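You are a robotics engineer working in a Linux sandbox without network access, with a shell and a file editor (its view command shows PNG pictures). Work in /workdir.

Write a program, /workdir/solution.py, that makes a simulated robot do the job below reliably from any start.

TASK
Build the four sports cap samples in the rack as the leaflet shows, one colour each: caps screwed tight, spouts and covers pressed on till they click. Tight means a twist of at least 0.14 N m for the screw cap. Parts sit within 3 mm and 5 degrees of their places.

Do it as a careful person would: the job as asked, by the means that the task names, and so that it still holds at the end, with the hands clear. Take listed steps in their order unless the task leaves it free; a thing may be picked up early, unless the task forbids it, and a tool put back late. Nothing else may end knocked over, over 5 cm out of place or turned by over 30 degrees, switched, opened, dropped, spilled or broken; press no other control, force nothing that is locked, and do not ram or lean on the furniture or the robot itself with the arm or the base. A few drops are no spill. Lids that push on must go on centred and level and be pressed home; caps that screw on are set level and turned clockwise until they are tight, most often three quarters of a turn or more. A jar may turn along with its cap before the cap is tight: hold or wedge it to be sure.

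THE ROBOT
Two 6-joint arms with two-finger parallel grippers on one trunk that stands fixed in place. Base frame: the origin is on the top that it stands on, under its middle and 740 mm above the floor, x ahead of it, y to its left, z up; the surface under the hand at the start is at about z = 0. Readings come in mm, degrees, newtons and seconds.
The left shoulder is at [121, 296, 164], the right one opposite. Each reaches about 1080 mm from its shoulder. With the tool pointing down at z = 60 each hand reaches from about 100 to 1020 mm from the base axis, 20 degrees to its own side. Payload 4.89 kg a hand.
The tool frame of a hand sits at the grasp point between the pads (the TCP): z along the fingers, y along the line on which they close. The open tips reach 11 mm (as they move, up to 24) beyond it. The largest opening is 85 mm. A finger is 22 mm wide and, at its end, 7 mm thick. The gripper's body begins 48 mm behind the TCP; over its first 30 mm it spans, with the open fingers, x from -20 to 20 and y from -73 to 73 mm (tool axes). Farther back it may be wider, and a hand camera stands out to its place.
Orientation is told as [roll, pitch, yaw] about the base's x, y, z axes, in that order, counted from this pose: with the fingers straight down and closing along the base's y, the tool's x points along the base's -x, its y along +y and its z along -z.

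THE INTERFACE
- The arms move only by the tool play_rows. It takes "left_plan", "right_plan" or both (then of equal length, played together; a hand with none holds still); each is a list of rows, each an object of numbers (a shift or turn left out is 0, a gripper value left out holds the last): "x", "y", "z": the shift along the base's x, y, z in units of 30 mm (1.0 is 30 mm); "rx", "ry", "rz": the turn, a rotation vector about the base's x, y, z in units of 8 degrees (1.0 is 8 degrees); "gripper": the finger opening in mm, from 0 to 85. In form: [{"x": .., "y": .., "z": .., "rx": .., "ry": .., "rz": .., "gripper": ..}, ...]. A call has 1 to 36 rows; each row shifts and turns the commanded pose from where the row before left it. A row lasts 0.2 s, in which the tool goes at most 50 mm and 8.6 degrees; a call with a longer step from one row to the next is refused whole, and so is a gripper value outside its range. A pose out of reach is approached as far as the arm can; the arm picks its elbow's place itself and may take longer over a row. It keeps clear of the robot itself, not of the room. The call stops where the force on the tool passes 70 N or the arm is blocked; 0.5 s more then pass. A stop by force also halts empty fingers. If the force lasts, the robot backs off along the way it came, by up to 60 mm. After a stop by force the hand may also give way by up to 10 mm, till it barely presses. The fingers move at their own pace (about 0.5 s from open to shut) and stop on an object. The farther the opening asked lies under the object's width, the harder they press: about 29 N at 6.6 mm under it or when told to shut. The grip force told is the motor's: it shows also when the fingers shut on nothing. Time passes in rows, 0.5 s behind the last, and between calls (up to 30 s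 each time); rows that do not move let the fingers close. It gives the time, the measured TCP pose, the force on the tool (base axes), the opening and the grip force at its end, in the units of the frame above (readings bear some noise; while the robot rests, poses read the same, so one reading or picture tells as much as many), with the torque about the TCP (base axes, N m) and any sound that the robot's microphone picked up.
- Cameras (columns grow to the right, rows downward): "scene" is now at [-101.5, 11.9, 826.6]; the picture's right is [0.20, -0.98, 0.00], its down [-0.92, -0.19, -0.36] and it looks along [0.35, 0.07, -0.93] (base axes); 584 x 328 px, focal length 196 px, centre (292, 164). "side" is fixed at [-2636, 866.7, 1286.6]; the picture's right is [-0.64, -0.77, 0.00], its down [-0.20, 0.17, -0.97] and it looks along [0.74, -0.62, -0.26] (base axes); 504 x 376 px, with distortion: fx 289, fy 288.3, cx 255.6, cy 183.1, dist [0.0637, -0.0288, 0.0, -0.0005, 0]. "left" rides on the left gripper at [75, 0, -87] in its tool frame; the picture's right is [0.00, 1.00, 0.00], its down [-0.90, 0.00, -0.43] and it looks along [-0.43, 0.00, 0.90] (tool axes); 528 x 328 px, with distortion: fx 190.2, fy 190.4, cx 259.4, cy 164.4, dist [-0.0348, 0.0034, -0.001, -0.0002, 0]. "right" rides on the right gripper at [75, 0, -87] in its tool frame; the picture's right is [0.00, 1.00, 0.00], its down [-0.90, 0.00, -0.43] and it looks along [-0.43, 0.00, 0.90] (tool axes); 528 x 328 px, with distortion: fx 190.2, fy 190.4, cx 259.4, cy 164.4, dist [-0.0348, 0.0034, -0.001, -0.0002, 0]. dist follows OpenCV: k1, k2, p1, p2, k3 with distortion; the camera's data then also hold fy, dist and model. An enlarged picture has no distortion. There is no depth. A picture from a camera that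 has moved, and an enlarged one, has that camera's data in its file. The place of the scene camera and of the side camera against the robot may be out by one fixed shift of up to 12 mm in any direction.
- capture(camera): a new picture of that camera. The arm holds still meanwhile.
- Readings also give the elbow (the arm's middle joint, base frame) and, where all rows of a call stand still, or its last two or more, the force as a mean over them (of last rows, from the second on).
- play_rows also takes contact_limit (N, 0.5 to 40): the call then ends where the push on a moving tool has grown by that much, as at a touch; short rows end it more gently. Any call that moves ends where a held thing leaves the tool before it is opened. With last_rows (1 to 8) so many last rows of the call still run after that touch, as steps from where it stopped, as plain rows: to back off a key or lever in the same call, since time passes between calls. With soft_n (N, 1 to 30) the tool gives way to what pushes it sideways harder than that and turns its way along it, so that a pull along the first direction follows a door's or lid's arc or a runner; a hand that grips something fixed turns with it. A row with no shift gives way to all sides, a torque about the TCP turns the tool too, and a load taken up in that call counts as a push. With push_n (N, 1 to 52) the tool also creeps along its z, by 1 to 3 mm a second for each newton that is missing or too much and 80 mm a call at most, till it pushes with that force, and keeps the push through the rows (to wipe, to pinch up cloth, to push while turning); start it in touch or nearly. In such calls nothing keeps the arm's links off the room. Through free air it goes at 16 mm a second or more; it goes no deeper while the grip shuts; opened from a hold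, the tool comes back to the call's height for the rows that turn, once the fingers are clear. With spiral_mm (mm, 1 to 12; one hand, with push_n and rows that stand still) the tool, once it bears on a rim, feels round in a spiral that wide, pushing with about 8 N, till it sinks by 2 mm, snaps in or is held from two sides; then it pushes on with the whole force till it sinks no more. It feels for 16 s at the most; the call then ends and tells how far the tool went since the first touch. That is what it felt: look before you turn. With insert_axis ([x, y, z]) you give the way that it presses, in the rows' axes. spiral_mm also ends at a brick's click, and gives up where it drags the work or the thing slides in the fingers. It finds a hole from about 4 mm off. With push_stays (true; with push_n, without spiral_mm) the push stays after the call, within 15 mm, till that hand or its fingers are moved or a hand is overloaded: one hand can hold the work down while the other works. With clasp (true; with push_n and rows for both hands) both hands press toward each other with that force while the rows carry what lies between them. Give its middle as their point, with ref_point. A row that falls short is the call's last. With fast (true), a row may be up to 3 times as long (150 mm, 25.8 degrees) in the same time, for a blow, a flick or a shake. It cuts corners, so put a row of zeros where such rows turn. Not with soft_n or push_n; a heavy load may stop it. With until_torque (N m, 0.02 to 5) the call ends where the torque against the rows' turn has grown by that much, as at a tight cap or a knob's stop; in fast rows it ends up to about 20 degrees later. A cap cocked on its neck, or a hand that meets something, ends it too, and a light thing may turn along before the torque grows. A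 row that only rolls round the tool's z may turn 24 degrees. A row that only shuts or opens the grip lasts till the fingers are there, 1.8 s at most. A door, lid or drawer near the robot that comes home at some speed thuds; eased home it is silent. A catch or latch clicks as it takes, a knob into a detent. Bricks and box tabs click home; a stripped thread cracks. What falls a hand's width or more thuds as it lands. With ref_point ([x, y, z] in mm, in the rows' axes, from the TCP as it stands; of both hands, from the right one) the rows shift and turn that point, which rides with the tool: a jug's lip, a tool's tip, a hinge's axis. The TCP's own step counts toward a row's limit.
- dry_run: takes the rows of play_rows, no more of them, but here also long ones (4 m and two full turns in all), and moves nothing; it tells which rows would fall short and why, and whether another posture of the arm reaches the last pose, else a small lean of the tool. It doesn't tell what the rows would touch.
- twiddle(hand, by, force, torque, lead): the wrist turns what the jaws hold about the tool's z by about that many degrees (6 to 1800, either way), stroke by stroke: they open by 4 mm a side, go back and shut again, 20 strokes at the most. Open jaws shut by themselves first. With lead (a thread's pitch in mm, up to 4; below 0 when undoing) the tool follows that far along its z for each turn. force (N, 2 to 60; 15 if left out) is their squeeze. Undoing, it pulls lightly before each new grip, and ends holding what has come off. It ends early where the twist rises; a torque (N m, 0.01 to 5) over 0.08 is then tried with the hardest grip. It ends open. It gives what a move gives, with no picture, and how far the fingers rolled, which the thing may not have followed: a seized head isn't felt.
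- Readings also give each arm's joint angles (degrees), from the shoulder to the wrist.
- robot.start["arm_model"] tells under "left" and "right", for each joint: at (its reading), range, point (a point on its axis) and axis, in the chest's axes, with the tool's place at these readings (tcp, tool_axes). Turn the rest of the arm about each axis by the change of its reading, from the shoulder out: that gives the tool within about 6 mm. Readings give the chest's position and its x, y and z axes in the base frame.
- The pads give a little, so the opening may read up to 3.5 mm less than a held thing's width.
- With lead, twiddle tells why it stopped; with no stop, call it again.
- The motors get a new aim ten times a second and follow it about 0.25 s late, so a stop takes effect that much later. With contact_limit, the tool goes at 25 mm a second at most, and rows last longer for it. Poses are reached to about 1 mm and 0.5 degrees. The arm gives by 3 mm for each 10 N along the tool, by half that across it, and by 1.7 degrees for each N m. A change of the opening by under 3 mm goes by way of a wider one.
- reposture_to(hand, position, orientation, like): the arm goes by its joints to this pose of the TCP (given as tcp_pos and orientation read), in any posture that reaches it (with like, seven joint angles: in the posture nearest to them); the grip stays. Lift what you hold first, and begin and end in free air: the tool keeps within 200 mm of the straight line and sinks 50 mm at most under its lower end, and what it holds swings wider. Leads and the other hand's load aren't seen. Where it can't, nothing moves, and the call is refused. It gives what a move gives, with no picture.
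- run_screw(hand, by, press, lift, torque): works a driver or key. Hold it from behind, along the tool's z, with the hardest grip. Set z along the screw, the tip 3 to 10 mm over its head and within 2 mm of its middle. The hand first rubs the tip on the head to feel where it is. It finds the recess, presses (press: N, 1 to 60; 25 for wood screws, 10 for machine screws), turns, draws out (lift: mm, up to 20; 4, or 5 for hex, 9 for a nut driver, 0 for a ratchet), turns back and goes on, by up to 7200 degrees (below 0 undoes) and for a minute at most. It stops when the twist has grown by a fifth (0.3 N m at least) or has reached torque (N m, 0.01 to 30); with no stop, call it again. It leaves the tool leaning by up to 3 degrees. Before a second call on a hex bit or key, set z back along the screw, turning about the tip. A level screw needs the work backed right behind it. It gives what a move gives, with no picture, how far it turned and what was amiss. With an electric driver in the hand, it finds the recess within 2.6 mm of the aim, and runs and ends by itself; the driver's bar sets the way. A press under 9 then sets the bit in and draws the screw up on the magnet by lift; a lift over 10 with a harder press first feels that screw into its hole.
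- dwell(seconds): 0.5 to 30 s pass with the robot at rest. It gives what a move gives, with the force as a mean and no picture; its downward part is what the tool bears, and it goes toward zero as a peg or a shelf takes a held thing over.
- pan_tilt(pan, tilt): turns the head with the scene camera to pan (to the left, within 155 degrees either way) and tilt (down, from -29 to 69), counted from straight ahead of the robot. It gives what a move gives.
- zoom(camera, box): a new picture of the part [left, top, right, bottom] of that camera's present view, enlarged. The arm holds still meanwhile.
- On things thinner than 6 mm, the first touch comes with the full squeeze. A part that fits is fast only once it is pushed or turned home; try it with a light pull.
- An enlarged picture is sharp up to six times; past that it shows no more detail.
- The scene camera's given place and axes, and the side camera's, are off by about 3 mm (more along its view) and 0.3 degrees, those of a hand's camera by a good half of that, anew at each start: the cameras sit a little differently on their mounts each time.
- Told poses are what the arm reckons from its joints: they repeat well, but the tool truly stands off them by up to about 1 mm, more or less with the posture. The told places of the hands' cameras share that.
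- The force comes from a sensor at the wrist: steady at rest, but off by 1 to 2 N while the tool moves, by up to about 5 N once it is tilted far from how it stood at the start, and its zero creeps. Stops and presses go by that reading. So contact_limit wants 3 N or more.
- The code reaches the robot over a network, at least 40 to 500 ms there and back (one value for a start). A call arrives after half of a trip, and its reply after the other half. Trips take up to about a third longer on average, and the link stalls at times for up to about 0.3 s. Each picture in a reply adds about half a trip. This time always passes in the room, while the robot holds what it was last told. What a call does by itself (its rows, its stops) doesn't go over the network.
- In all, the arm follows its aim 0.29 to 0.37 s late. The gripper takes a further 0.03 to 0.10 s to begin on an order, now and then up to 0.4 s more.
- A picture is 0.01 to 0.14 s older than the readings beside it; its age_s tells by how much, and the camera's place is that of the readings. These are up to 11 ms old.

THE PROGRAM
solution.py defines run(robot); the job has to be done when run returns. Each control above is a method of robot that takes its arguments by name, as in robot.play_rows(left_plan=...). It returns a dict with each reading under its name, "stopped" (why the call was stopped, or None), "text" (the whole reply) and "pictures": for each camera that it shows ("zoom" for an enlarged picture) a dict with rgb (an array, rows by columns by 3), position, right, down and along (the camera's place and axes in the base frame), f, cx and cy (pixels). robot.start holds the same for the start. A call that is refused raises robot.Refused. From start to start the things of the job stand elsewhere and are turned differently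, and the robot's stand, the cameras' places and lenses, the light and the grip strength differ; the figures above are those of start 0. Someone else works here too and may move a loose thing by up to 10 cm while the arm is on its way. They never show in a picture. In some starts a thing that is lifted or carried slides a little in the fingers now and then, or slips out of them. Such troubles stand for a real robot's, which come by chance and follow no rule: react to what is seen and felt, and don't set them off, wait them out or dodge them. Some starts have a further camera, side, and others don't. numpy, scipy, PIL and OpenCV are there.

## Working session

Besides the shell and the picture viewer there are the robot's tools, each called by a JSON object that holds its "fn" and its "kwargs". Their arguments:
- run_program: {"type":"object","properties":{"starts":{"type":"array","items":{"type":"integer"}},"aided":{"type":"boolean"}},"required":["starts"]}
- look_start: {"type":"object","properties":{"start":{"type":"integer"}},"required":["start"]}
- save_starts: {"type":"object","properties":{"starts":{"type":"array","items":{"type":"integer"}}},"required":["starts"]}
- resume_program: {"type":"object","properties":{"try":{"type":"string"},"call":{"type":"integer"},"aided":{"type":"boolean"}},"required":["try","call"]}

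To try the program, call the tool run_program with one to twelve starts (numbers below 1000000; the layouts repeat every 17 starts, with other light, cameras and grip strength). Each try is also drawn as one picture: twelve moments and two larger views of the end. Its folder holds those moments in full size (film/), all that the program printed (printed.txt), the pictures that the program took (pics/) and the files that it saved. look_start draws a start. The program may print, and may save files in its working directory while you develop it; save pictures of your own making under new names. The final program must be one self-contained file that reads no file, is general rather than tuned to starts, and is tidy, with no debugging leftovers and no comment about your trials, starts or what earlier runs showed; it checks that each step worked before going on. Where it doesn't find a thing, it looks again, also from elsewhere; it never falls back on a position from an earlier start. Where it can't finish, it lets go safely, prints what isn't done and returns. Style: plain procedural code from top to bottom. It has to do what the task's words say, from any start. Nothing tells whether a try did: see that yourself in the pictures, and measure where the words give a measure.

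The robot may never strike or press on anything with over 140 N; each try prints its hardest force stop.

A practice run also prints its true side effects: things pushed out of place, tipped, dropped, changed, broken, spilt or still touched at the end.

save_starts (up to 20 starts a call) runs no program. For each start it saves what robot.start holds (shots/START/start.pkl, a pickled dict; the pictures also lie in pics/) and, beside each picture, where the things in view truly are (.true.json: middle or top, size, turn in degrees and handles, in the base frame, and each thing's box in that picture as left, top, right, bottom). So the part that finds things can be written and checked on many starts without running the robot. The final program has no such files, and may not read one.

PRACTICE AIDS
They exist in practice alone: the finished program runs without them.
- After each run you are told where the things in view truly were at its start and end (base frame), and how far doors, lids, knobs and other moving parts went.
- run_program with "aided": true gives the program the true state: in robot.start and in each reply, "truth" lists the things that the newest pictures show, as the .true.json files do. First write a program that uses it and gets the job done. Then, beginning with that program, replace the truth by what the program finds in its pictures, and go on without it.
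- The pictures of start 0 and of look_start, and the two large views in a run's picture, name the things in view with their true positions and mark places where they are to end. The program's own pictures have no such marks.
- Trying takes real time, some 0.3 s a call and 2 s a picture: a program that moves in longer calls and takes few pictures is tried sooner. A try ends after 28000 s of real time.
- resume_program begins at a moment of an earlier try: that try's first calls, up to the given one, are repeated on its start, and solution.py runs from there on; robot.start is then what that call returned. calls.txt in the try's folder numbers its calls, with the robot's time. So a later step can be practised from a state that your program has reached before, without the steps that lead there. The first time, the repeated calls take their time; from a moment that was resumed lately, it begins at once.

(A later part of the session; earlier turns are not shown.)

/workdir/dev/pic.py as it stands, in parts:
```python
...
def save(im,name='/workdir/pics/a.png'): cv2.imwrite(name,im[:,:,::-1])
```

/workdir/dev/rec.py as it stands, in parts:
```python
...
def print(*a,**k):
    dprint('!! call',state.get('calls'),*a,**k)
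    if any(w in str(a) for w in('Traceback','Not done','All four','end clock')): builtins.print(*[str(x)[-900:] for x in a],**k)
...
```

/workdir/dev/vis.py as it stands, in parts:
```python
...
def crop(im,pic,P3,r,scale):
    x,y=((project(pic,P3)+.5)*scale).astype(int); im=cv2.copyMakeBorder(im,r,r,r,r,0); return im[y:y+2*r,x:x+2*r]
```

{"fn": "run_program", "kwargs": {"starts": [510,511,512,513,514,515,516,517,520,523,525,526]}}

```text
start 510: the program ran to its end; ended at 1035 s after 493 calls; force stops 0; side effects: none; picture: runs/039_start510/film.png
truly, at the start (base frame, mm): sample rack middle [118.0, 186.0, 21.0], turned -13.0 degrees; preform middle [270.0, 347.0, 24.0], turned -105.0 degrees; preform middle [296.0, 444.0, 24.0], turned -105.0 degrees; preform middle [257.0, 298.0, 24.0], turned -105.0 degrees; preform middle [283.0, 396.0, 24.0], turned -105.0 degrees; screw cap middle [386.0, -98.0, 17.0], turned 77.0 degrees; dust cover middle [272.0, 45.0, 12.0], turned -68.0 degrees; screw cap middle [222.0, -347.0, 17.0], turned -154.0 degrees; spout middle [385.0, 57.0, 9.0], turned -61.0 degrees; dust cover middle [181.0, -78.0, 12.0], turned -126.0 degrees; screw cap middle [257.0, -34.0, 17.0], turned 123.0 degrees; spout middle [343.0, 66.0, 9.0], turned 102.0 degrees; dust cover middle [43.0, -107.0, 12.0], turned -49.0 degrees; screw cap middle [386.0, -232.0, 17.0], turned 17.0 degrees; dust cover middle [104.0, -61.0, 12.0], turned -7.0 degrees; leaflet middle [596.0, 73.0, 133.0], turned -94.0 degrees
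truly, at the end (base frame, mm): sample rack middle [117.0, 186.0, 21.0], turned -13.0 degrees; preform middle [20.0, 209.0, 55.0], turned -57.0 degrees; preform middle [85.0, 194.0, 55.0], turned -85.0 degrees; preform middle [149.0, 179.0, 55.0], turned 118.0 degrees; preform middle [213.0, 164.0, 55.0], turned 149.0 degrees; screw cap middle [20.0, 209.0, 102.0], turned -163.0 degrees; dust cover middle [21.0, 208.0, 116.0], turned 7.0 degrees; screw cap middle [85.0, 194.0, 102.0], turned -34.0 degrees; spout middle [85.0, 194.0, 113.0], turned 57.0 degrees; dust cover middle [85.0, 194.0, 116.0], turned 11.0 degrees; screw cap middle [149.0, 179.0, 102.0], turned -103.0 degrees; spout middle [149.0, 179.0, 113.0], turned 9.0 degrees; dust cover middle [149.0, 179.0, 116.0], turned 179.0 degrees; dust cover middle [213.0, 164.0, 116.0], turned -41.0 degrees
All four samples are built.

start 511: the program ran to its end; ended at 891 s after 457 calls; force stops 0; side effects: none; picture: runs/039_start511/film.png
truly, at the start (base frame, mm): sample rack middle [195.0, 134.0, 21.0], turned -17.0 degrees; preform middle [260.0, 346.0, 24.0], turned -105.0 degrees; preform middle [287.0, 443.0, 24.0], turned -105.0 degrees; preform middle [247.0, 297.0, 24.0], turned -105.0 degrees; preform middle [274.0, 395.0, 24.0], turned -105.0 degrees; screw cap middle [315.0, -114.0, 17.0], turned 39.0 degrees; dust cover middle [383.0, -366.0, 12.0], turned 70.0 degrees; screw cap middle [245.0, -120.0, 17.0], turned -65.0 degrees; dust cover middle [494.0, -227.0, 12.0], turned 121.0 degrees; screw cap middle [415.0, 108.0, 17.0], turned -101.0 degrees; spout middle [310.0, -49.0, 9.0], turned -47.0 degrees; dust cover middle [354.0, -182.0, 12.0], turned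 133.0 degrees; screw cap middle [292.0, -251.0, 17.0], turned 140.0 degrees; leaflet middle [627.0, 67.0, 133.0], turned -92.0 degrees; preform cradle middle [268.0, 370.0, 12.0], turned -105.0 degrees
truly, at the end (base frame, mm): sample rack middle [192.0, 136.0, 21.0], turned -17.0 degrees; preform middle [97.0, 166.0, 55.0], turned -126.0 degrees; preform middle [160.0, 147.0, 55.0], turned -152.0 degrees; preform middle [223.0, 127.0, 55.0], turned 145.0 degrees; preform middle [286.0, 107.0, 55.0], turned 114.0 degrees; screw cap middle [97.0, 166.0, 102.0], turned 113.0 degrees; dust cover middle [98.0, 166.0, 116.0], turned -79.0 degrees; screw cap middle [160.0, 147.0, 102.0], turned 34.0 degrees; dust cover middle [160.0, 147.0, 116.0], turned -18.0 degrees; screw cap middle [223.0, 127.0, 102.0], turned 22.0 degrees; spout middle [223.0, 127.0, 113.0], turned -127.0 degrees; dust cover middle [223.0, 127.0, 116.0], turned -95.0 degrees; screw cap middle [286.0, 107.0, 102.0], turned -95.0 degrees; dust cover middle [286.0, 107.0, 116.0], turned 166.0 degrees
All four samples are built.

start 512: the program ran to its end; ended at 980 s after 467 calls; force stops 0; side effects: none; picture: runs/039_start512/film.png
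truly, at the start (base frame, mm): sample rack middle [255.0, 128.0, 21.0], turned 100.0 degrees; preform middle [260.0, 403.0, 24.0], turned -101.0 degrees; preform middle [251.0, 354.0, 24.0], turned -101.0 degrees; preform middle [269.0, 453.0, 24.0], turned -101.0 degrees; screw cap middle [176.0, -64.0, 17.0], turned -126.0 degrees; spout middle [384.0, -39.0, 9.0], turned -28.0 degrees; dust cover middle [168.0, 130.0, 12.0], turned 54.0 degrees; screw cap middle [342.0, -145.0, 17.0], turned -17.0 degrees; dust cover middle [336.0, 155.0, 12.0], turned 175.0 degrees; screw cap middle [367.0, 94.0, 17.0], turned -154.0 degrees; dust cover middle [193.0, -133.0, 12.0], turned 153.0 degrees; screw cap middle [329.0, -69.0, 17.0], turned -32.0 degrees; spout middle [340.0, 7.0, 9.0], turned 103.0 degrees; dust cover middle [301.0, -270.0, 12.0], turned 119.0 degrees; leaflet middle [573.0, 115.0, 133.0], turned -96.0 degrees
truly, at the end (base frame, mm): sample rack middle [254.0, 133.0, 21.0], turned 100.0 degrees; preform middle [249.0, 165.0, 55.0], turned 145.0 degrees; preform middle [237.0, 230.0, 55.0], turned 53.0 degrees; dust cover middle [271.0, 35.0, 116.0], turned 123.0 degrees; dust cover middle [261.0, 101.0, 116.0], turned 148.0 degrees; screw cap middle [249.0, 165.0, 102.0], turned -142.0 degrees; dust cover middle [249.0, 165.0, 116.0], turned -67.0 degrees; screw cap middle [237.0, 230.0, 102.0], turned 52.0 degrees; dust cover middle [237.0, 230.0, 116.0], turned -11.0 degrees
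red cap: the fingers did not get it
red cap: things are not where they were
All four samples are built.

start 513: the program ran to its end; ended at 1093 s after 456 calls; force stops 0; side effects: none; picture: runs/039_start513/film.png
truly, at the start (base frame, mm): sample rack middle [359.0, 180.0, 21.0], turned -111.0 degrees; preform middle [256.0, 462.0, 24.0], turned -69.0 degrees; preform middle [273.0, 415.0, 24.0], turned -69.0 degrees; screw cap middle [119.0, -142.0, 17.0], turned 48.0 degrees; spout middle [63.0, -217.0, 9.0], turned 103.0 degrees; dust cover middle [136.0, 184.0, 12.0], turned -151.0 degrees; screw cap middle [40.0, 85.0, 17.0], turned 4.0 degrees; dust cover middle [353.0, -120.0, 12.0], turned -49.0 degrees; screw cap middle [186.0, -305.0, 17.0], turned -29.0 degrees; spout middle [478.0, -148.0, 9.0], turned 9.0 degrees; dust cover middle [303.0, -1.0, 12.0], turned -134.0 degrees; screw cap middle [342.0, -64.0, 17.0], turned -7.0 degrees; dust cover middle [426.0, -92.0, 12.0], turned -68.0 degrees; leaflet middle [613.0, 133.0, 133.0], turned -90.0 degrees
truly, at the end (base frame, mm): sample rack middle [359.0, 183.0, 21.0], turned -111.0 degrees; preform middle [395.0, 275.0, 55.0], turned 160.0 degrees; preform middle [371.0, 214.0, 55.0], turned 140.0 degrees; preform middle [347.0, 152.0, 55.0], turned 14.0 degrees; screw cap middle [395.0, 275.0, 102.0], turned 178.0 degrees; dust cover middle [395.0, 275.0, 116.0], turned 96.0 degrees; screw cap middle [371.0, 214.0, 102.0], turned -16.0 degrees; dust cover middle [371.0, 214.0, 116.0], turned -42.0 degrees; spout middle [347.0, 152.0, 113.0], turned 168.0 degrees; dust cover middle [347.0, 152.0, 116.0], turned -175.0 degrees; screw cap middle [324.0, 90.0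, 102.0], turned 113.0 degrees; dust cover middle [324.0, 90.0, 116.0], turned -18.0 degrees
All four samples are built.

start 514: the program ran to its end; ended at 1139 s after 456 calls; force stops 0; side effects: none; picture: runs/039_start514/film.png
truly, at the start (base frame, mm): sample rack middle [300.0, 0.0, 21.0], turned -90.0 degrees; preform middle [334.0, 301.0, 24.0], turned -86.0 degrees; preform middle [326.0, 402.0, 24.0], turned -86.0 degrees; preform middle [338.0, 251.0, 24.0], turned -86.0 degrees; preform middle [330.0, 352.0, 24.0], turned -86.0 degrees; screw cap middle [273.0, -390.0, 17.0], turned 83.0 degrees; spout middle [287.0, -441.0, 9.0], turned 75.0 degrees; dust cover middle [392.0, -36.0, 12.0], turned 179.0 degrees; screw cap middle [162.0, -112.0, 17.0], turned 166.0 degrees; screw cap middle [295.0, -269.0, 17.0], turned -122.0 degrees; spout middle [288.0, -202.0, 9.0], turned 6.0 degrees; dust cover middle [350.0, -326.0, 12.0], turned 66.0 degrees; leaflet middle [580.0, 8.0, 133.0], turned -80.0 degrees; preform cradle middle [333.0, 326.0, 12.0], turned -86.0 degrees
truly, at the end (base frame, mm): sample rack middle [300.0, 3.0, 21.0], turned -90.0 degrees; preform middle [300.0, 102.0, 55.0], turned 32.0 degrees; preform middle [300.0, 36.0, 55.0], turned 70.0 degrees; preform middle [300.0, -31.0, 55.0], turned 13.0 degrees; preform middle [300.0, -96.0, 55.0], turned 71.0 degrees; screw cap middle [300.0, 102.0, 102.0], turned 95.0 degrees; dust cover middle [300.0, 102.0, 116.0], turned 118.0 degrees; screw cap middle [300.0, -31.0, 102.0], turned 16.0 degrees; dust cover middle [300.0, -31.0, 116.0], turned -166.0 degrees; screw cap middle [300.0, -96.0, 102.0], turned 11.0 degrees; spout middle [300.0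, -96.0, 113.0], turned 15.0 degrees; dust cover middle [300.0, -96.0, 116.0], turned -74.0 degrees
All four samples are built.

start 515: the program ran to its end; ended at 1003 s after 437 calls; force stops 0; side effects: none; picture: runs/039_start515/film.png
truly, at the start (base frame, mm): sample rack middle [287.0, 176.0, 21.0], turned 84.0 degrees; preform middle [278.0, 430.0, 24.0], turned -79.0 degrees; preform middle [259.0, 529.0, 24.0], turned -79.0 degrees; preform middle [288.0, 381.0, 24.0], turned -79.0 degrees; preform middle [269.0, 480.0, 24.0], turned -79.0 degrees; screw cap middle [370.0, 14.0, 17.0], turned 22.0 degrees; spout middle [405.0, -107.0, 9.0], turned 13.0 degrees; screw cap middle [311.0, -171.0, 17.0], turned 163.0 degrees; dust cover middle [345.0, -75.0, 12.0], turned -155.0 degrees; screw cap middle [292.0, -288.0, 17.0], turned 145.0 degrees; spout middle [305.0, -121.0, 9.0], turned -79.0 degrees; dust cover middle [382.0, 176.0, 12.0], turned -49.0 degrees; dust cover middle [450.0, 147.0, 12.0], turned -59.0 degrees; leaflet middle [614.0, 228.0, 133.0], turned -85.0 degrees; preform cradle middle [275.0, 456.0, 12.0], turned -79.0 degrees
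truly, at the end (base frame, mm): sample rack middle [287.0, 177.0, 21.0], turned 84.0 degrees; preform middle [275.0, 79.0, 55.0], turned 70.0 degrees; preform middle [283.0, 144.0, 55.0], turned 127.0 degrees; preform middle [290.0, 210.0, 55.0], turned 160.0 degrees; screw cap middle [275.0, 79.0, 102.0], turned 154.0 degrees; dust cover middle [275.0, 79.0, 116.0], turned 7.0 degrees; screw cap middle [283.0, 144.0, 102.0], turned -67.0 degrees; dust cover middle [283.0, 144.0, 116.0], turned -112.0 degrees; screw cap middle [290.0, 210.0, 102.0], turned -106.0 degrees; dust cover middle [290.0, 210.0, 116.0], turned -35.0 degrees; dust cover middle [298.0, 276.0, 116.0], turned 15.0 degrees
All four samples are built.

start 516: the program ran to its end; ended at 1102 s after 510 calls; force stops 0; side effects: none; picture: runs/039_start516/film.png
truly, at the start (base frame, mm): sample rack middle [413.0, 169.0, 21.0], turned 88.0 degrees; preform middle [204.0, 159.0, 24.0], turned -59.0 degrees; preform middle [151.0, 245.0, 24.0], turned -59.0 degrees; preform middle [230.0, 116.0, 24.0], turned -59.0 degrees; preform middle [177.0, 203.0, 24.0], turned -59.0 degrees; screw cap middle [309.0, -334.0, 17.0], turned -68.0 degrees; dust cover middle [339.0, -250.0, 12.0], turned -17.0 degrees; screw cap middle [303.0, -160.0, 17.0], turned 132.0 degrees; dust cover middle [361.0, -83.0, 12.0], turned -167.0 degrees; screw cap middle [330.0, 173.0, 17.0], turned -42.0 degrees; dust cover middle [410.0, -468.0, 12.0], turned 54.0 degrees; dust cover middle [383.0, -183.0, 12.0], turned 171.0 degrees; leaflet middle [579.0, -105.0, 133.0], turned -84.0 degrees
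truly, at the end (base frame, mm): sample rack middle [412.0, 169.0, 21.0], turned 88.0 degrees; preform middle [411.0, 136.0, 55.0], turned -109.0 degrees; preform middle [414.0, 202.0, 55.0], turned 8.0 degrees; preform middle [416.0, 268.0, 55.0], turned -133.0 degrees; screw cap middle [408.0, 70.0, 102.0], turned 36.0 degrees; dust cover middle [408.0, 70.0, 116.0], turned 39.0 degrees; screw cap middle [411.0, 136.0, 102.0], turned -31.0 degrees; dust cover middle [411.0, 136.0, 116.0], turned -179.0 degrees; screw cap middle [414.0, 202.0, 102.0], turned -128.0 degrees; dust cover middle [414.0, 202.0, 116.0], turned -88.0 degrees; screw cap middle [416.0, 268.0, 102.0], turned -6.0 degrees; dust cover middle [416.0, 268.0, 116.0], turned 70.0 degrees
yellow cap: the fingers did not get it
yellow cap: things are not where they were
red cover: it had slid in the fingers
All four samples are built.

start 517: the program ran to its end; ended at 1004 s after 480 calls; force stops 0; side effects: none; picture: runs/039_start517/film.png
truly, at the start (base frame, mm): sample rack middle [243.0, 203.0, 21.0], turned 7.0 degrees; preform middle [420.0, 387.0, 24.0], turned -73.0 degrees; preform middle [391.0, 484.0, 24.0], turned -73.0 degrees; preform middle [434.0, 340.0, 24.0], turned -73.0 degrees; preform middle [405.0, 436.0, 24.0], turned -73.0 degrees; screw cap middle [374.0, 116.0, 17.0], turned -6.0 degrees; dust cover middle [421.0, 246.0, 12.0], turned -83.0 degrees; screw cap middle [330.0, 45.0, 17.0], turned 68.0 degrees; spout middle [522.0, -19.0, 9.0], turned 97.0 degrees; screw cap middle [398.0, -354.0, 17.0], turned -137.0 degrees; spout middle [401.0, -150.0, 9.0], turned -44.0 degrees; leaflet middle [645.0, 221.0, 133.0], turned -87.0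 degrees; preform cradle middle [414.0, 412.0, 12.0], turned -73.0 degrees
truly, at the end (base frame, mm): sample rack middle [244.0, 203.0, 21.0], turned 7.0 degrees; preform middle [146.0, 191.0, 55.0], turned -37.0 degrees; preform middle [211.0, 199.0, 55.0], turned 83.0 degrees; preform middle [276.0, 207.0, 55.0], turned 130.0 degrees; preform middle [342.0, 216.0, 55.0], turned 145.0 degrees; screw cap middle [146.0, 191.0, 102.0], turned 91.0 degrees; dust cover middle [146.0, 191.0, 116.0], turned 14.0 degrees; screw cap middle [211.0, 199.0, 102.0], turned 169.0 degrees; dust cover middle [211.0, 199.0, 116.0], turned -77.0 degrees; screw cap middle [276.0, 207.0, 102.0], turned -153.0 degrees; spout middle [276.0, 207.0, 113.0], turned -27.0 degrees; dust cover middle [276.0, 207.0, 116.0], turned -34.0 degrees; screw cap middle [342.0, 216.0, 102.0], turned -69.0 degrees
All four samples are built.

start 520: the program ran to its end; ended at 1057 s after 461 calls; force stops 0; side effects: none; picture: runs/039_start520/film.png
truly, at the start (base frame, mm): sample rack middle [285.0, 14.0, 21.0], turned 86.0 degrees; preform middle [225.0, 357.0, 24.0], turned -101.0 degrees; preform middle [215.0, 308.0, 24.0], turned -101.0 degrees; screw cap middle [567.0, -234.0, 17.0], turned -75.0 degrees; dust cover middle [483.0, -87.0, 12.0], turned 19.0 degrees; screw cap middle [309.0, -375.0, 17.0], turned -66.0 degrees; spout middle [443.0, 78.0, 9.0], turned 36.0 degrees; dust cover middle [448.0, -264.0, 12.0], turned -157.0 degrees; screw cap middle [370.0, -61.0, 17.0], turned -170.0 degrees; spout middle [384.0, 99.0, 9.0], turned -33.0 degrees; dust cover middle [404.0, 0.0, 12.0], turned 156.0 degrees; dust cover middle [448.0, -325.0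, 12.0], turned -157.0 degrees; leaflet middle [635.0, 90.0, 133.0], turned -88.0 degrees
truly, at the end (base frame, mm): sample rack middle [285.0, 15.0, 21.0], turned 86.0 degrees; preform middle [283.0, -18.0, 55.0], turned 132.0 degrees; preform middle [287.0, 48.0, 55.0], turned 68.0 degrees; preform middle [291.0, 114.0, 55.0], turned 36.0 degrees; screw cap middle [278.0, -83.0, 102.0], turned -42.0 degrees; dust cover middle [278.0, -83.0, 116.0], turned -82.0 degrees; screw cap middle [287.0, 48.0, 102.0], turned 99.0 degrees; dust cover middle [287.0, 48.0, 116.0], turned -168.0 degrees; screw cap middle [291.0, 114.0, 102.0], turned 126.0 degrees; dust cover middle [291.0, 114.0, 116.0], turned 80.0 degrees
grey cover: the fingers did not get it
grey cover: things are not where they were
All four samples are built.

start 523: the program ran to its end; ended at 1106 s after 462 calls; force stops 0; side effects: none; picture: runs/039_start523/film.png
truly, at the start (base frame, mm): sample rack middle [238.0, 121.0, 21.0], turned -180.0 degrees; preform middle [258.0, 381.0, 24.0], turned -74.0 degrees; preform middle [271.0, 333.0, 24.0], turned -74.0 degrees; preform middle [244.0, 430.0, 24.0], turned -74.0 degrees; screw cap middle [324.0, -271.0, 17.0], turned -124.0 degrees; spout middle [575.0, -130.0, 9.0], turned -56.0 degrees; dust cover middle [375.0, -172.0, 12.0], turned 43.0 degrees; screw cap middle [430.0, 83.0, 17.0], turned 28.0 degrees; spout middle [338.0, 49.0, 9.0], turned -135.0 degrees; dust cover middle [250.0, -161.0, 12.0], turned 77.0 degrees; screw cap middle [177.0, 222.0, 17.0], turned 0.0 degrees; dust cover middle [480.0, -144.0, 12.0], turned 23.0 degrees; screw cap middle [284.0, -54.0, 17.0], turned -42.0 degrees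; dust cover middle [301.0, -120.0, 12.0], turned 70.0 degrees; leaflet middle [617.0, 186.0, 133.0], turned -92.0 degrees; preform cradle middle [252.0, 406.0, 12.0], turned -74.0 degrees
truly, at the end (base frame, mm): sample rack middle [237.0, 121.0, 21.0], turned -180.0 degrees; preform middle [271.0, 121.0, 55.0], turned 110.0 degrees; preform middle [204.0, 121.0, 55.0], turned -139.0 degrees; spout middle [336.0, 122.0, 113.0], turned -127.0 degrees; dust cover middle [336.0, 122.0, 116.0], turned 92.0 degrees; screw cap middle [271.0, 121.0, 102.0], turned 106.0 degrees; spout middle [271.0, 121.0, 113.0], turned -155.0 degrees; dust cover middle [271.0, 121.0, 116.0], turned 65.0 degrees; screw cap middle [204.0, 121.0, 102.0], turned 153.0 degrees; dust cover middle [204.0, 121.0, 116.0], turned 93.0 degrees; screw cap middle [138.0, 120.0, 102.0], turned -138.0 degrees; dust cover middle [138.0, 120.0, 116.0], turned 149.0 degrees
All four samples are built.

start 525: the program ran to its end; ended at 1297 s after 575 calls; force stops 0; side effects: none; picture: runs/039_start525/film.png
truly, at the start (base frame, mm): sample rack middle [352.0, 39.0, 21.0], turned -83.0 degrees; preform middle [416.0, 327.0, 24.0], turned -74.0 degrees; preform middle [389.0, 424.0, 24.0], turned -74.0 degrees; preform middle [430.0, 279.0, 24.0], turned -74.0 degrees; preform middle [402.0, 376.0, 24.0], turned -74.0 degrees; screw cap middle [463.0, -200.0, 17.0], turned 124.0 degrees; spout middle [233.0, -239.0, 9.0], turned 70.0 degrees; dust cover middle [188.0, -40.0, 12.0], turned -100.0 degrees; screw cap middle [262.0, 80.0, 17.0], turned -81.0 degrees; spout middle [154.0, -196.0, 9.0], turned 104.0 degrees; dust cover middle [271.0, -18.0, 12.0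], turned 146.0 degrees; screw cap middle [478.0, 3.0, 17.0], turned -89.0 degrees; spout middle [477.0, -54.0, 9.0], turned 83.0 degrees; dust cover middle [199.0, -284.0, 12.0], turned 169.0 degrees; screw cap middle [341.0, -201.0, 17.0], turned -25.0 degrees; spout middle [575.0, -247.0, 9.0], turned -12.0 degrees
truly, at the end (base frame, mm): sample rack middle [351.0, 38.0, 21.0], turned -84.0 degrees; preform middle [340.0, 137.0, 55.0], turned 97.0 degrees; preform middle [347.0, 71.0, 55.0], turned 134.0 degrees; preform middle [355.0, 6.0, 55.0], turned -99.0 degrees; preform middle [362.0, -60.0, 55.0], turned -92.0 degrees; screw cap middle [340.0, 137.0, 102.0], turned 168.0 degrees; dust cover middle [340.0, 137.0, 116.0], turned -135.0 degrees; screw cap middle [347.0, 71.0, 102.0], turned 134.0 degrees; dust cover middle [347.0, 71.0, 116.0], turned 113.0 degrees; screw cap middle [355.0, 6.0, 102.0], turned -90.0 degrees; spout middle [355.0, 6.0, 113.0], turned 79.0 degrees; dust cover middle [355.0, 6.0, 116.0], turned -144.0 degrees; screw cap middle [362.0, -60.0, 102.0], turned 70.0 degrees; spout middle [362.0, -60.0, 113.0], turned 134.0 degrees; dust cover middle [362.0, -60.0, 116.0], turned 64.0 degrees
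yellow preform: stopped in row 7 (left hand): the held thing left the tool; the commanded pose is now the measured one
yellow preform: things are not where they were
yellow preform: things are not where they were
yellow preform: things are not where they were
yellow preform: things are not where they were
yellow cover: things are not where they were
All four samples are built.

start 526: the program ran to its end; ended at 914 s after 450 calls; force stops 0; side effects: none; picture: runs/039_start526/film.png
truly, at the start (base frame, mm): sample rack middle [352.0, 42.0, 21.0], turned -180.0 degrees; preform middle [310.0, 316.0, 24.0], turned -104.0 degrees; preform middle [334.0, 415.0, 24.0], turned -104.0 degrees; preform middle [298.0, 268.0, 24.0], turned -104.0 degrees; preform middle [322.0, 366.0, 24.0], turned -104.0 degrees; screw cap middle [338.0, -301.0, 17.0], turned -66.0 degrees; spout middle [344.0, -196.0, 9.0], turned -24.0 degrees; dust cover middle [489.0, -129.0, 12.0], turned 148.0 degrees; screw cap middle [277.0, -258.0, 17.0], turned 1.0 degrees; spout middle [204.0, -80.0, 9.0], turned -177.0 degrees; dust cover middle [88.0, -86.0, 12.0], turned 174.0 degrees; screw cap middle [483.0, -328.0, 17.0], turned 131.0 degrees; spout middle [333.0, -115.0, 9.0], turned 6.0 degrees; dust cover middle [179.0, -19.0, 12.0], turned -120.0 degrees; screw cap middle [204.0, -241.0, 17.0], turned -85.0 degrees; spout middle [347.0, -369.0, 9.0], turned 34.0 degrees
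truly, at the end (base frame, mm): sample rack middle [349.0, 42.0, 21.0], turned -180.0 degrees; preform middle [448.0, 43.0, 55.0], turned 136.0 degrees; preform middle [383.0, 42.0, 55.0], turned 136.0 degrees; preform middle [317.0, 42.0, 55.0], turned -50.0 degrees; preform middle [250.0, 42.0, 55.0], turned -16.0 degrees; screw cap middle [448.0, 42.0, 102.0], turned -120.0 degrees; spout middle [448.0, 42.0, 113.0], turned -79.0 degrees; dust cover middle [448.0, 42.0, 116.0], turned -149.0 degrees; screw cap middle [383.0, 42.0, 102.0], turned 128.0 degrees; dust cover middle [383.0, 42.0, 116.0], turned -115.0 degrees; screw cap middle [317.0, 42.0, 102.0], turned -118.0 degrees; spout middle [317.0, 42.0, 113.0], turned -44.0 degrees; dust cover middle [317.0, 42.0, 116.0], turned -150.0 degrees; screw cap middle [250.0, 42.0, 102.0], turned 43.0 degrees; spout middle [250.0, 42.0, 113.0], turned 175.0 degrees; dust cover middle [250.0, 42.0, 116.0], turned 152.0 degrees
All four samples are built.
```

```bash
cd /workdir; md5sum solution.py dev/final_039.py; ls runs/039_start510 runs/039_start510/film; cat dev/t_caps.py | head -50; head -c 1500 runs/039_start510/calls.txt
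```

```text
58d224a12ac0721ccce751a2cfde8f68  solution.py
58d224a12ac0721ccce751a2cfde8f68  dev/final_039.py
runs/039_start510:
calls.txt
film
film.png
pics
printed.txt
solution.py

runs/039_start510/film:
00_0s.png
01_24s.png
02_98s.png
03_127s.png
04_189s.png
05_236s.png
06_329s.png
07_417s.png
08_583s.png
09_719s.png
10_941s.png
11_1035s.png
import sys,re,glob
for d in sorted(sum([glob.glob('/workdir/runs/'+a+'*') for a in sys.argv[1:]],[])):
    s=open(d+'/dev.txt').read(); o=[]
    for blk in s.split('\n== ')[1:]:
        if blk.split()[1]!='cap': continue
        st=re.findall(r'wedge \[[^\]]*\] (\d+) j6 \S+ -> \[[^\]]*\] (\d+) h (\S+) (\S+) ?(.{0,15})',blk)
        tot=sum(int(x[1]) for x in st)
        o.append('%d:'%tot+','.join(x[1]+('T' if 'torq' in x[4] or 'orque' in x[4] else '') for x in st[-4:])+'(%d)'%len(st))
    print(d[-12:],' | '.join(o))
1 1.1 s play_rows
2 2.1 s play_rows
3 8.0 s play_rows
4 11.8 s play_rows
5 12.8 s play_rows
6 13.0 s zoom
7 18.1 s play_rows
8 19.2 s play_rows
9 19.4 s zoom
10 22.5 s play_rows
11 23.5 s play_rows
12 23.7 s zoom
13 27.4 s play_rows
14 28.4 s play_rows
15 28.6 s zoom
16 36.8 s play_rows
17 41.0 s play_rows
18 49.1 s play_rows
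19 55.1 s play_rows
20 56.1 s play_rows
21 56.3 s zoom
22 63.0 s play_rows
23 64.0 s play_rows
24 64.2 s zoom
25 97.5 s play_rows
26 98.5 s play_rows
27 98.7 s zoom
28 106.9 s play_rows
29 107.9 s play_rows
30 108.0 s zoom
31 111.8 s play_rows
32 112.8 s play_rows
33 113.0 s zoom
34 118.6 s play_rows
35 119.6 s play_rows
36 119.8 s zoom
37 122.0 s play_rows
38 125.4 s play_rows
39 126.6 s play_rows
40 128.8 s play_rows
41 134.1 s play_rows
42 135.1 s play_rows
43 135.3 s zoom
44 136.6 s play_rows
45 138.1 s play_rows
46 139.5 s play_rows
47 140.9 s play_rows
48 146.3 s play_rows
49 147.6 s play_rows
50 149.2 s play_rows
51 150.6 s play_rows
52 151.6 s play_rows
53 151.9 s zoom
54 158.3 s play_rows
55 159.4 s play_rows
56 159.6 s zoom
57 161.8 s play_rows
58 165.2 s play_rows
59 167.1 s play_rows
60 169.3 s play_rows
61 170.3 s play_rows
62 175.4 s play_rows
63 176.4 s play_rows
64 176.6 s zoom
65 177.8 s play_rows
66 179.2 s play_rows
67 180.6 s play_rows
68 182.1 s play_rows
69 183.5 s play_rows
70 189.1 s play_rows
71 190.3 s play_rows
72 191.9 s play_rows
73 193.3 s play_rows
74 194.3 s play_rows
75 194.5 s zoom
76 200.1 s play_rows
77 201.1 s play_ro
```

View /workdir/runs/039_start525/film.png

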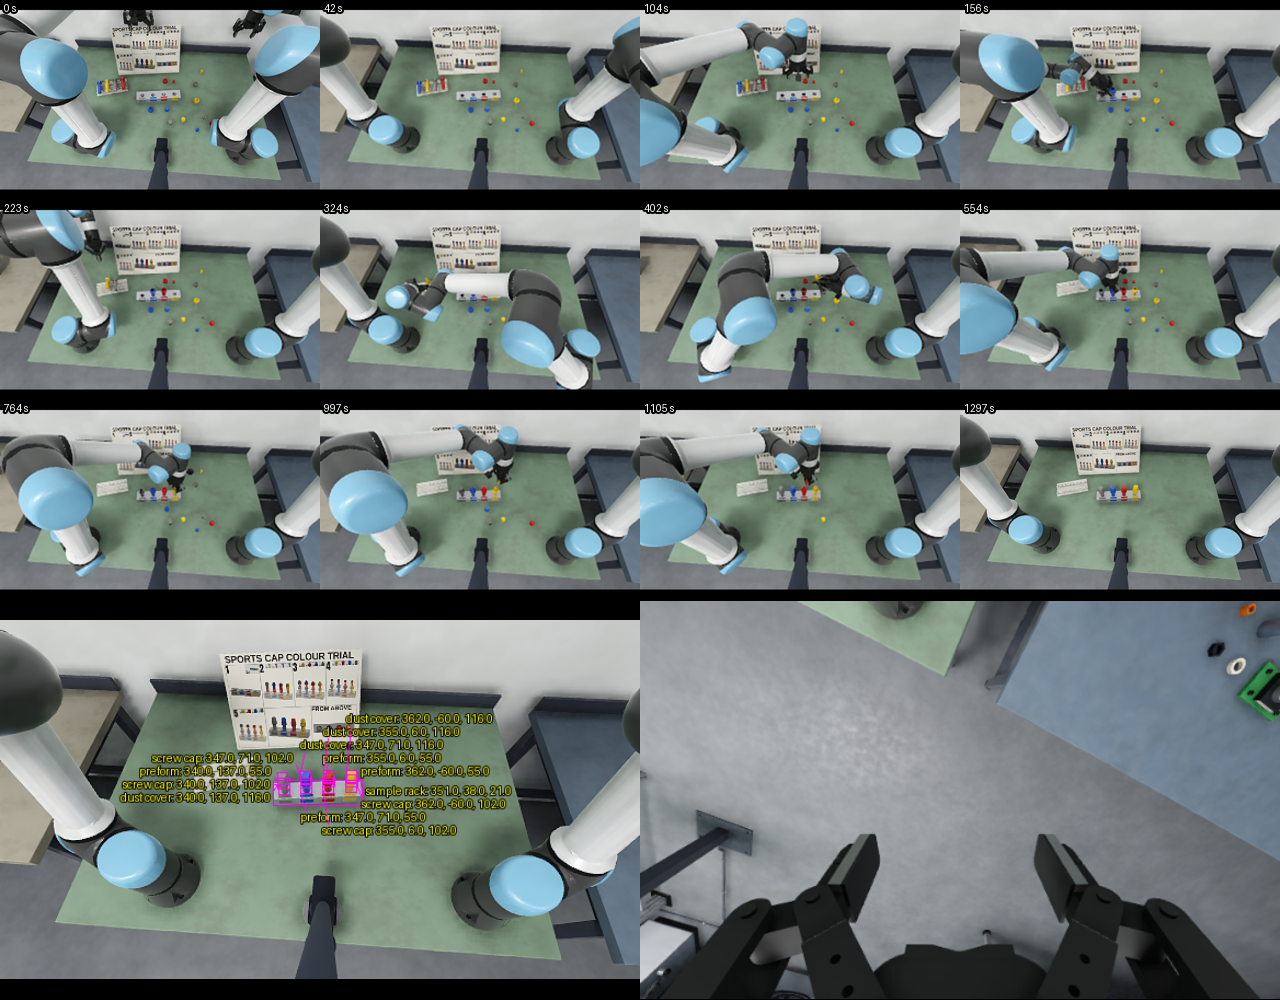

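```bash
cd /workdir; python3 - <<'P'
import glob,os
from PIL import Image, ImageDraw
ds=sorted(glob.glob('runs/039_*'))
W,H=426,265
m=Image.new('RGB',(W*4,H*3)); m2=Image.new('RGB',(W*4,H*3))
for i,d in enumerate(ds):
    p=sorted(glob.glob(d+'/pics/*.png')+glob.glob(d+'/pics/*.jpg'))
    im=Image.open(p[-1]).convert('RGB').resize((W,H)); ImageDraw.Draw(im).text((4,4),d[-3:],fill=(255,0,255)); m.paste(im,(i%4*W,i//4*H))
    f=sorted(glob.glob(d+'/film/*.png'))[-1]
    im=Image.open(f).convert('RGB'); print(d,len(p),os.path.basename(p[-1]),im.size)
    w,h=im.size
    im=im.crop((int(w*.2),int(h*.15),int(w*.8),int(h*.85))).resize((W,H),Image.LANCZOS); ImageDraw.Draw(im).text((4,4),d[-3:],fill=(255,0,255)); m2.paste(im,(i%4*W,i//4*H))
m.save('/tmp/last_zoom.png'); m2.save('/tmp/last_film.png')
P
```

```text
runs/039_start510 64 541_zoom.png (640, 400)
runs/039_start511 61 501_zoom.png (640, 400)
runs/039_start512 65 515_zoom.png (640, 400)
runs/039_start513 63 505_zoom.png (640, 400)
runs/039_start514 62 504_zoom.png (640, 400)
runs/039_start515 61 485_zoom.png (640, 400)
runs/039_start516 68 558_zoom.png (640, 400)
runs/039_start517 64 528_zoom.png (640, 400)
runs/039_start520 65 510_zoom.png (640, 400)
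runs/039_start523 63 511_zoom.png (640, 400)
runs/039_start525 89 626_zoom.png (640, 400)
runs/039_start526 60 494_zoom.png (640, 400)
```

View /tmp/last_film.png

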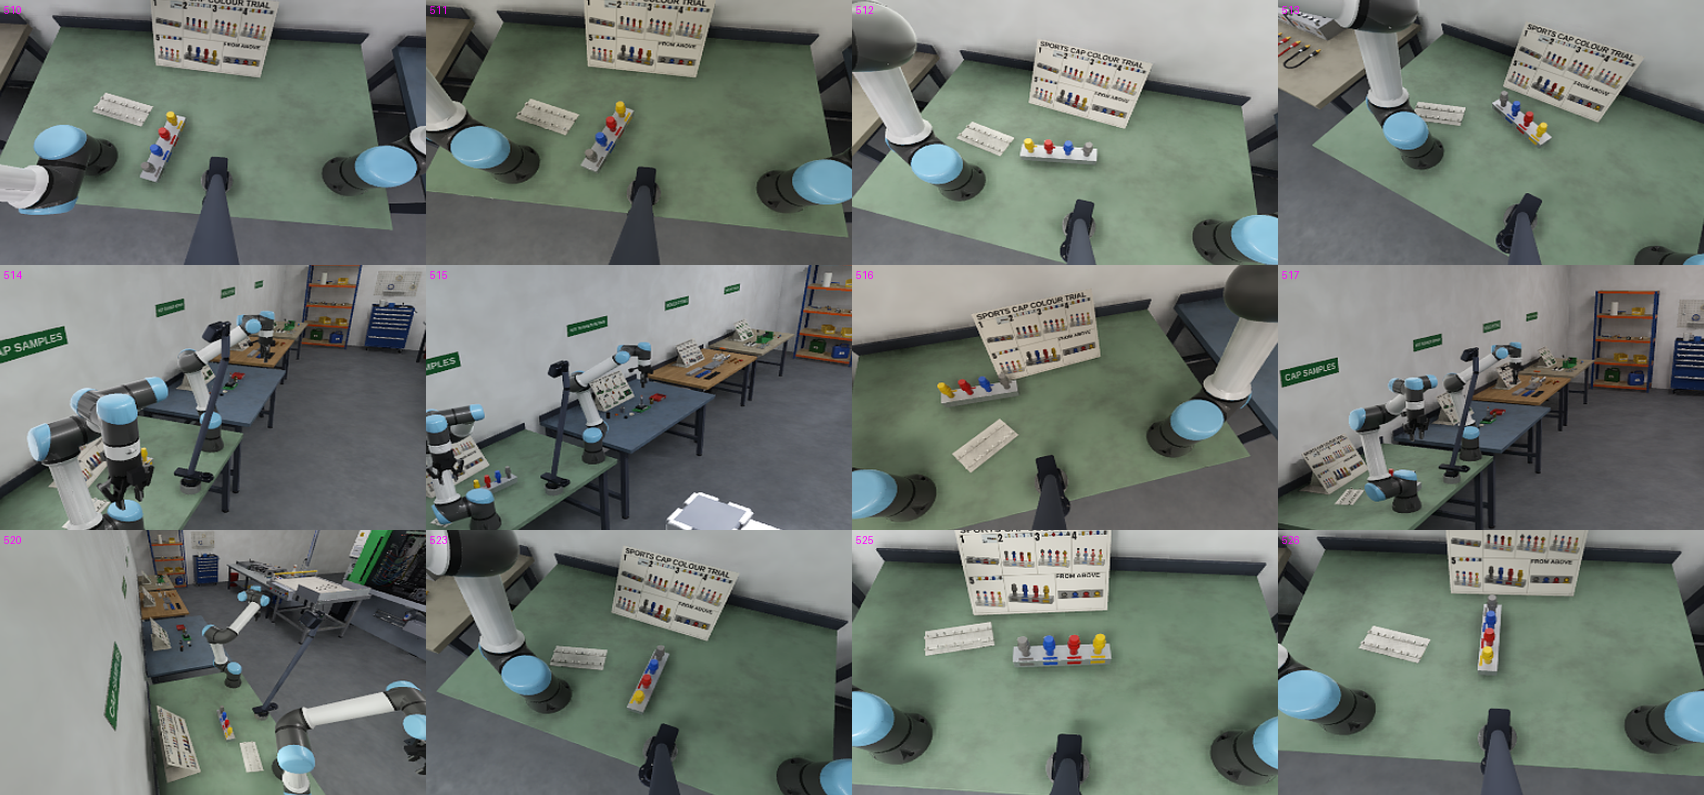

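View /tmp/last_zoom.png

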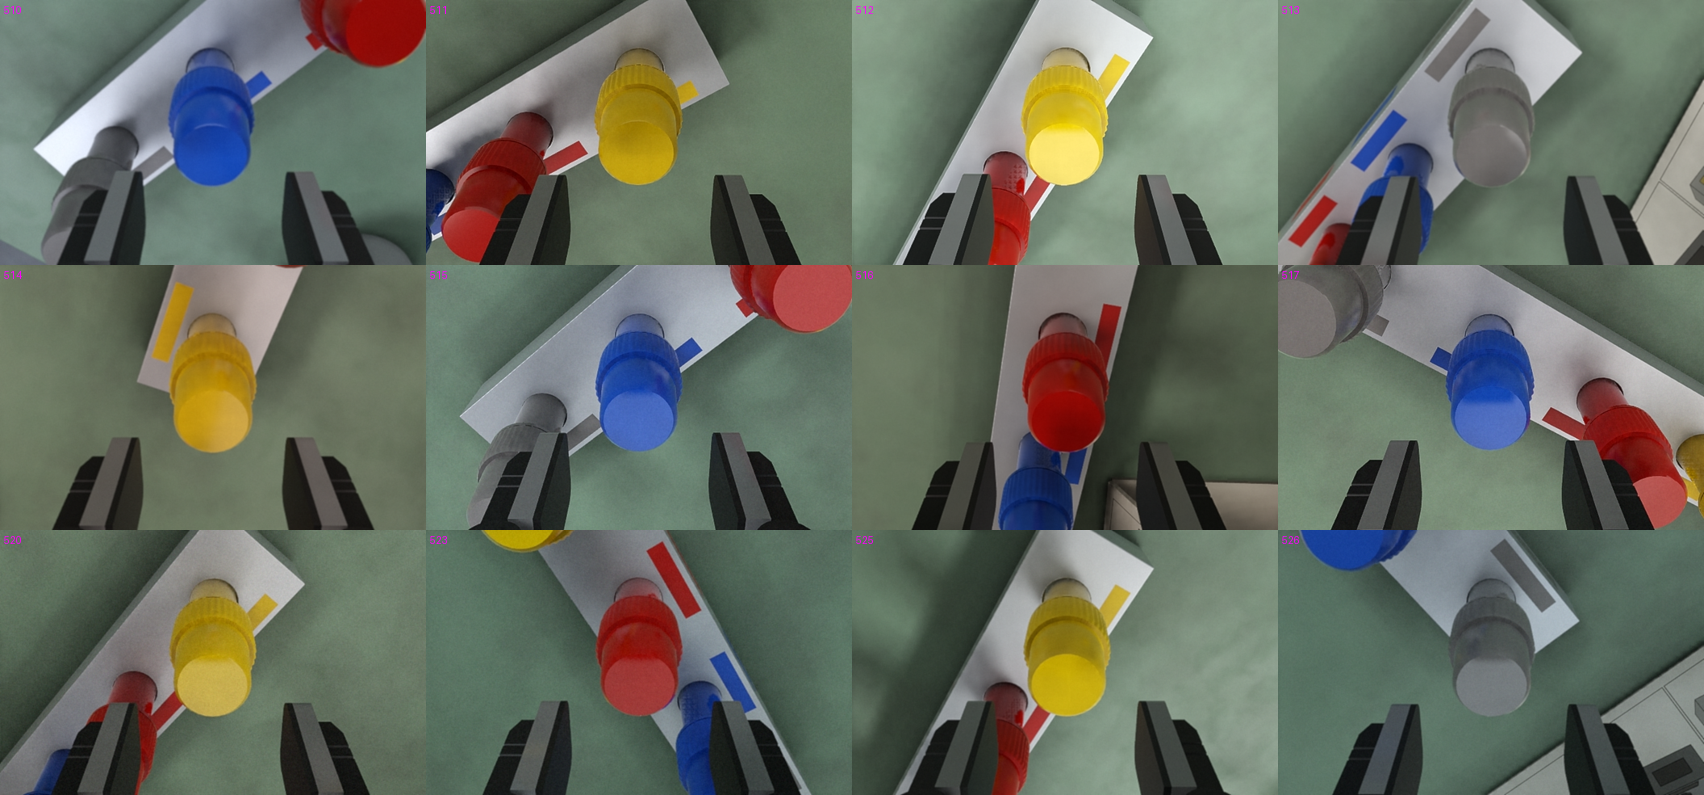

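```bash
cd /workdir; python3 - <<'P'
import glob,os
from PIL import Image, ImageDraw
W,H=320,200
m=Image.new('RGB',(W*4,H*3))
for r,s in enumerate((514,517,520)):
    p=sorted(glob.glob(f'runs/039_start{s}/pics/*.png'))
    print(s,[os.path.basename(x) for x in p[-15:]])
m=Image.new('RGB',(W*5,H*9))
for r,s in enumerate((514,517,520)):
    p=sorted(glob.glob(f'runs/039_start{s}/pics/*.png'))[-15:]
    for i,f in enumerate(p):
        im=Image.open(f).convert('RGB').resize((W,H)); ImageDraw.Draw(im).text((4,4),f'{s} {os.path.basename(f)[:3]}',fill=(255,0,255)); m.paste(im,(i%5*W,(r*3+i//5)*H))
m.resize((1400,1575)).save('/tmp/covers.png')
P
```

```text
514 ['401_zoom.png', '410_zoom.png', '420_zoom.png', '423_zoom.png', '432_zoom.png', '441_zoom.png', '444_zoom.png', '452_zoom.png', '462_zoom.png', '465_zoom.png', '473_zoom.png', '482_zoom.png', '485_zoom.png', '494_zoom.png', '504_zoom.png']
517 ['415_zoom.png', '423_zoom.png', '434_zoom.png', '437_zoom.png', '445_zoom.png', '457_zoom.png', '460_zoom.png', '468_zoom.png', '479_zoom.png', '482_zoom.png', '491_zoom.png', '502_zoom.png', '509_zoom.png', '517_zoom.png', '528_zoom.png']
520 ['415_zoom.png', '427_zoom.png', '430_zoom.png', '438_zoom.png', '441_zoom.png', '444_zoom.png', '447_zoom.png', '456_zoom.png', '466_zoom.png', '469_zoom.png', '477_zoom.png', '489_zoom.png', '492_zoom.png', '500_zoom.png', '510_zoom.png']
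```

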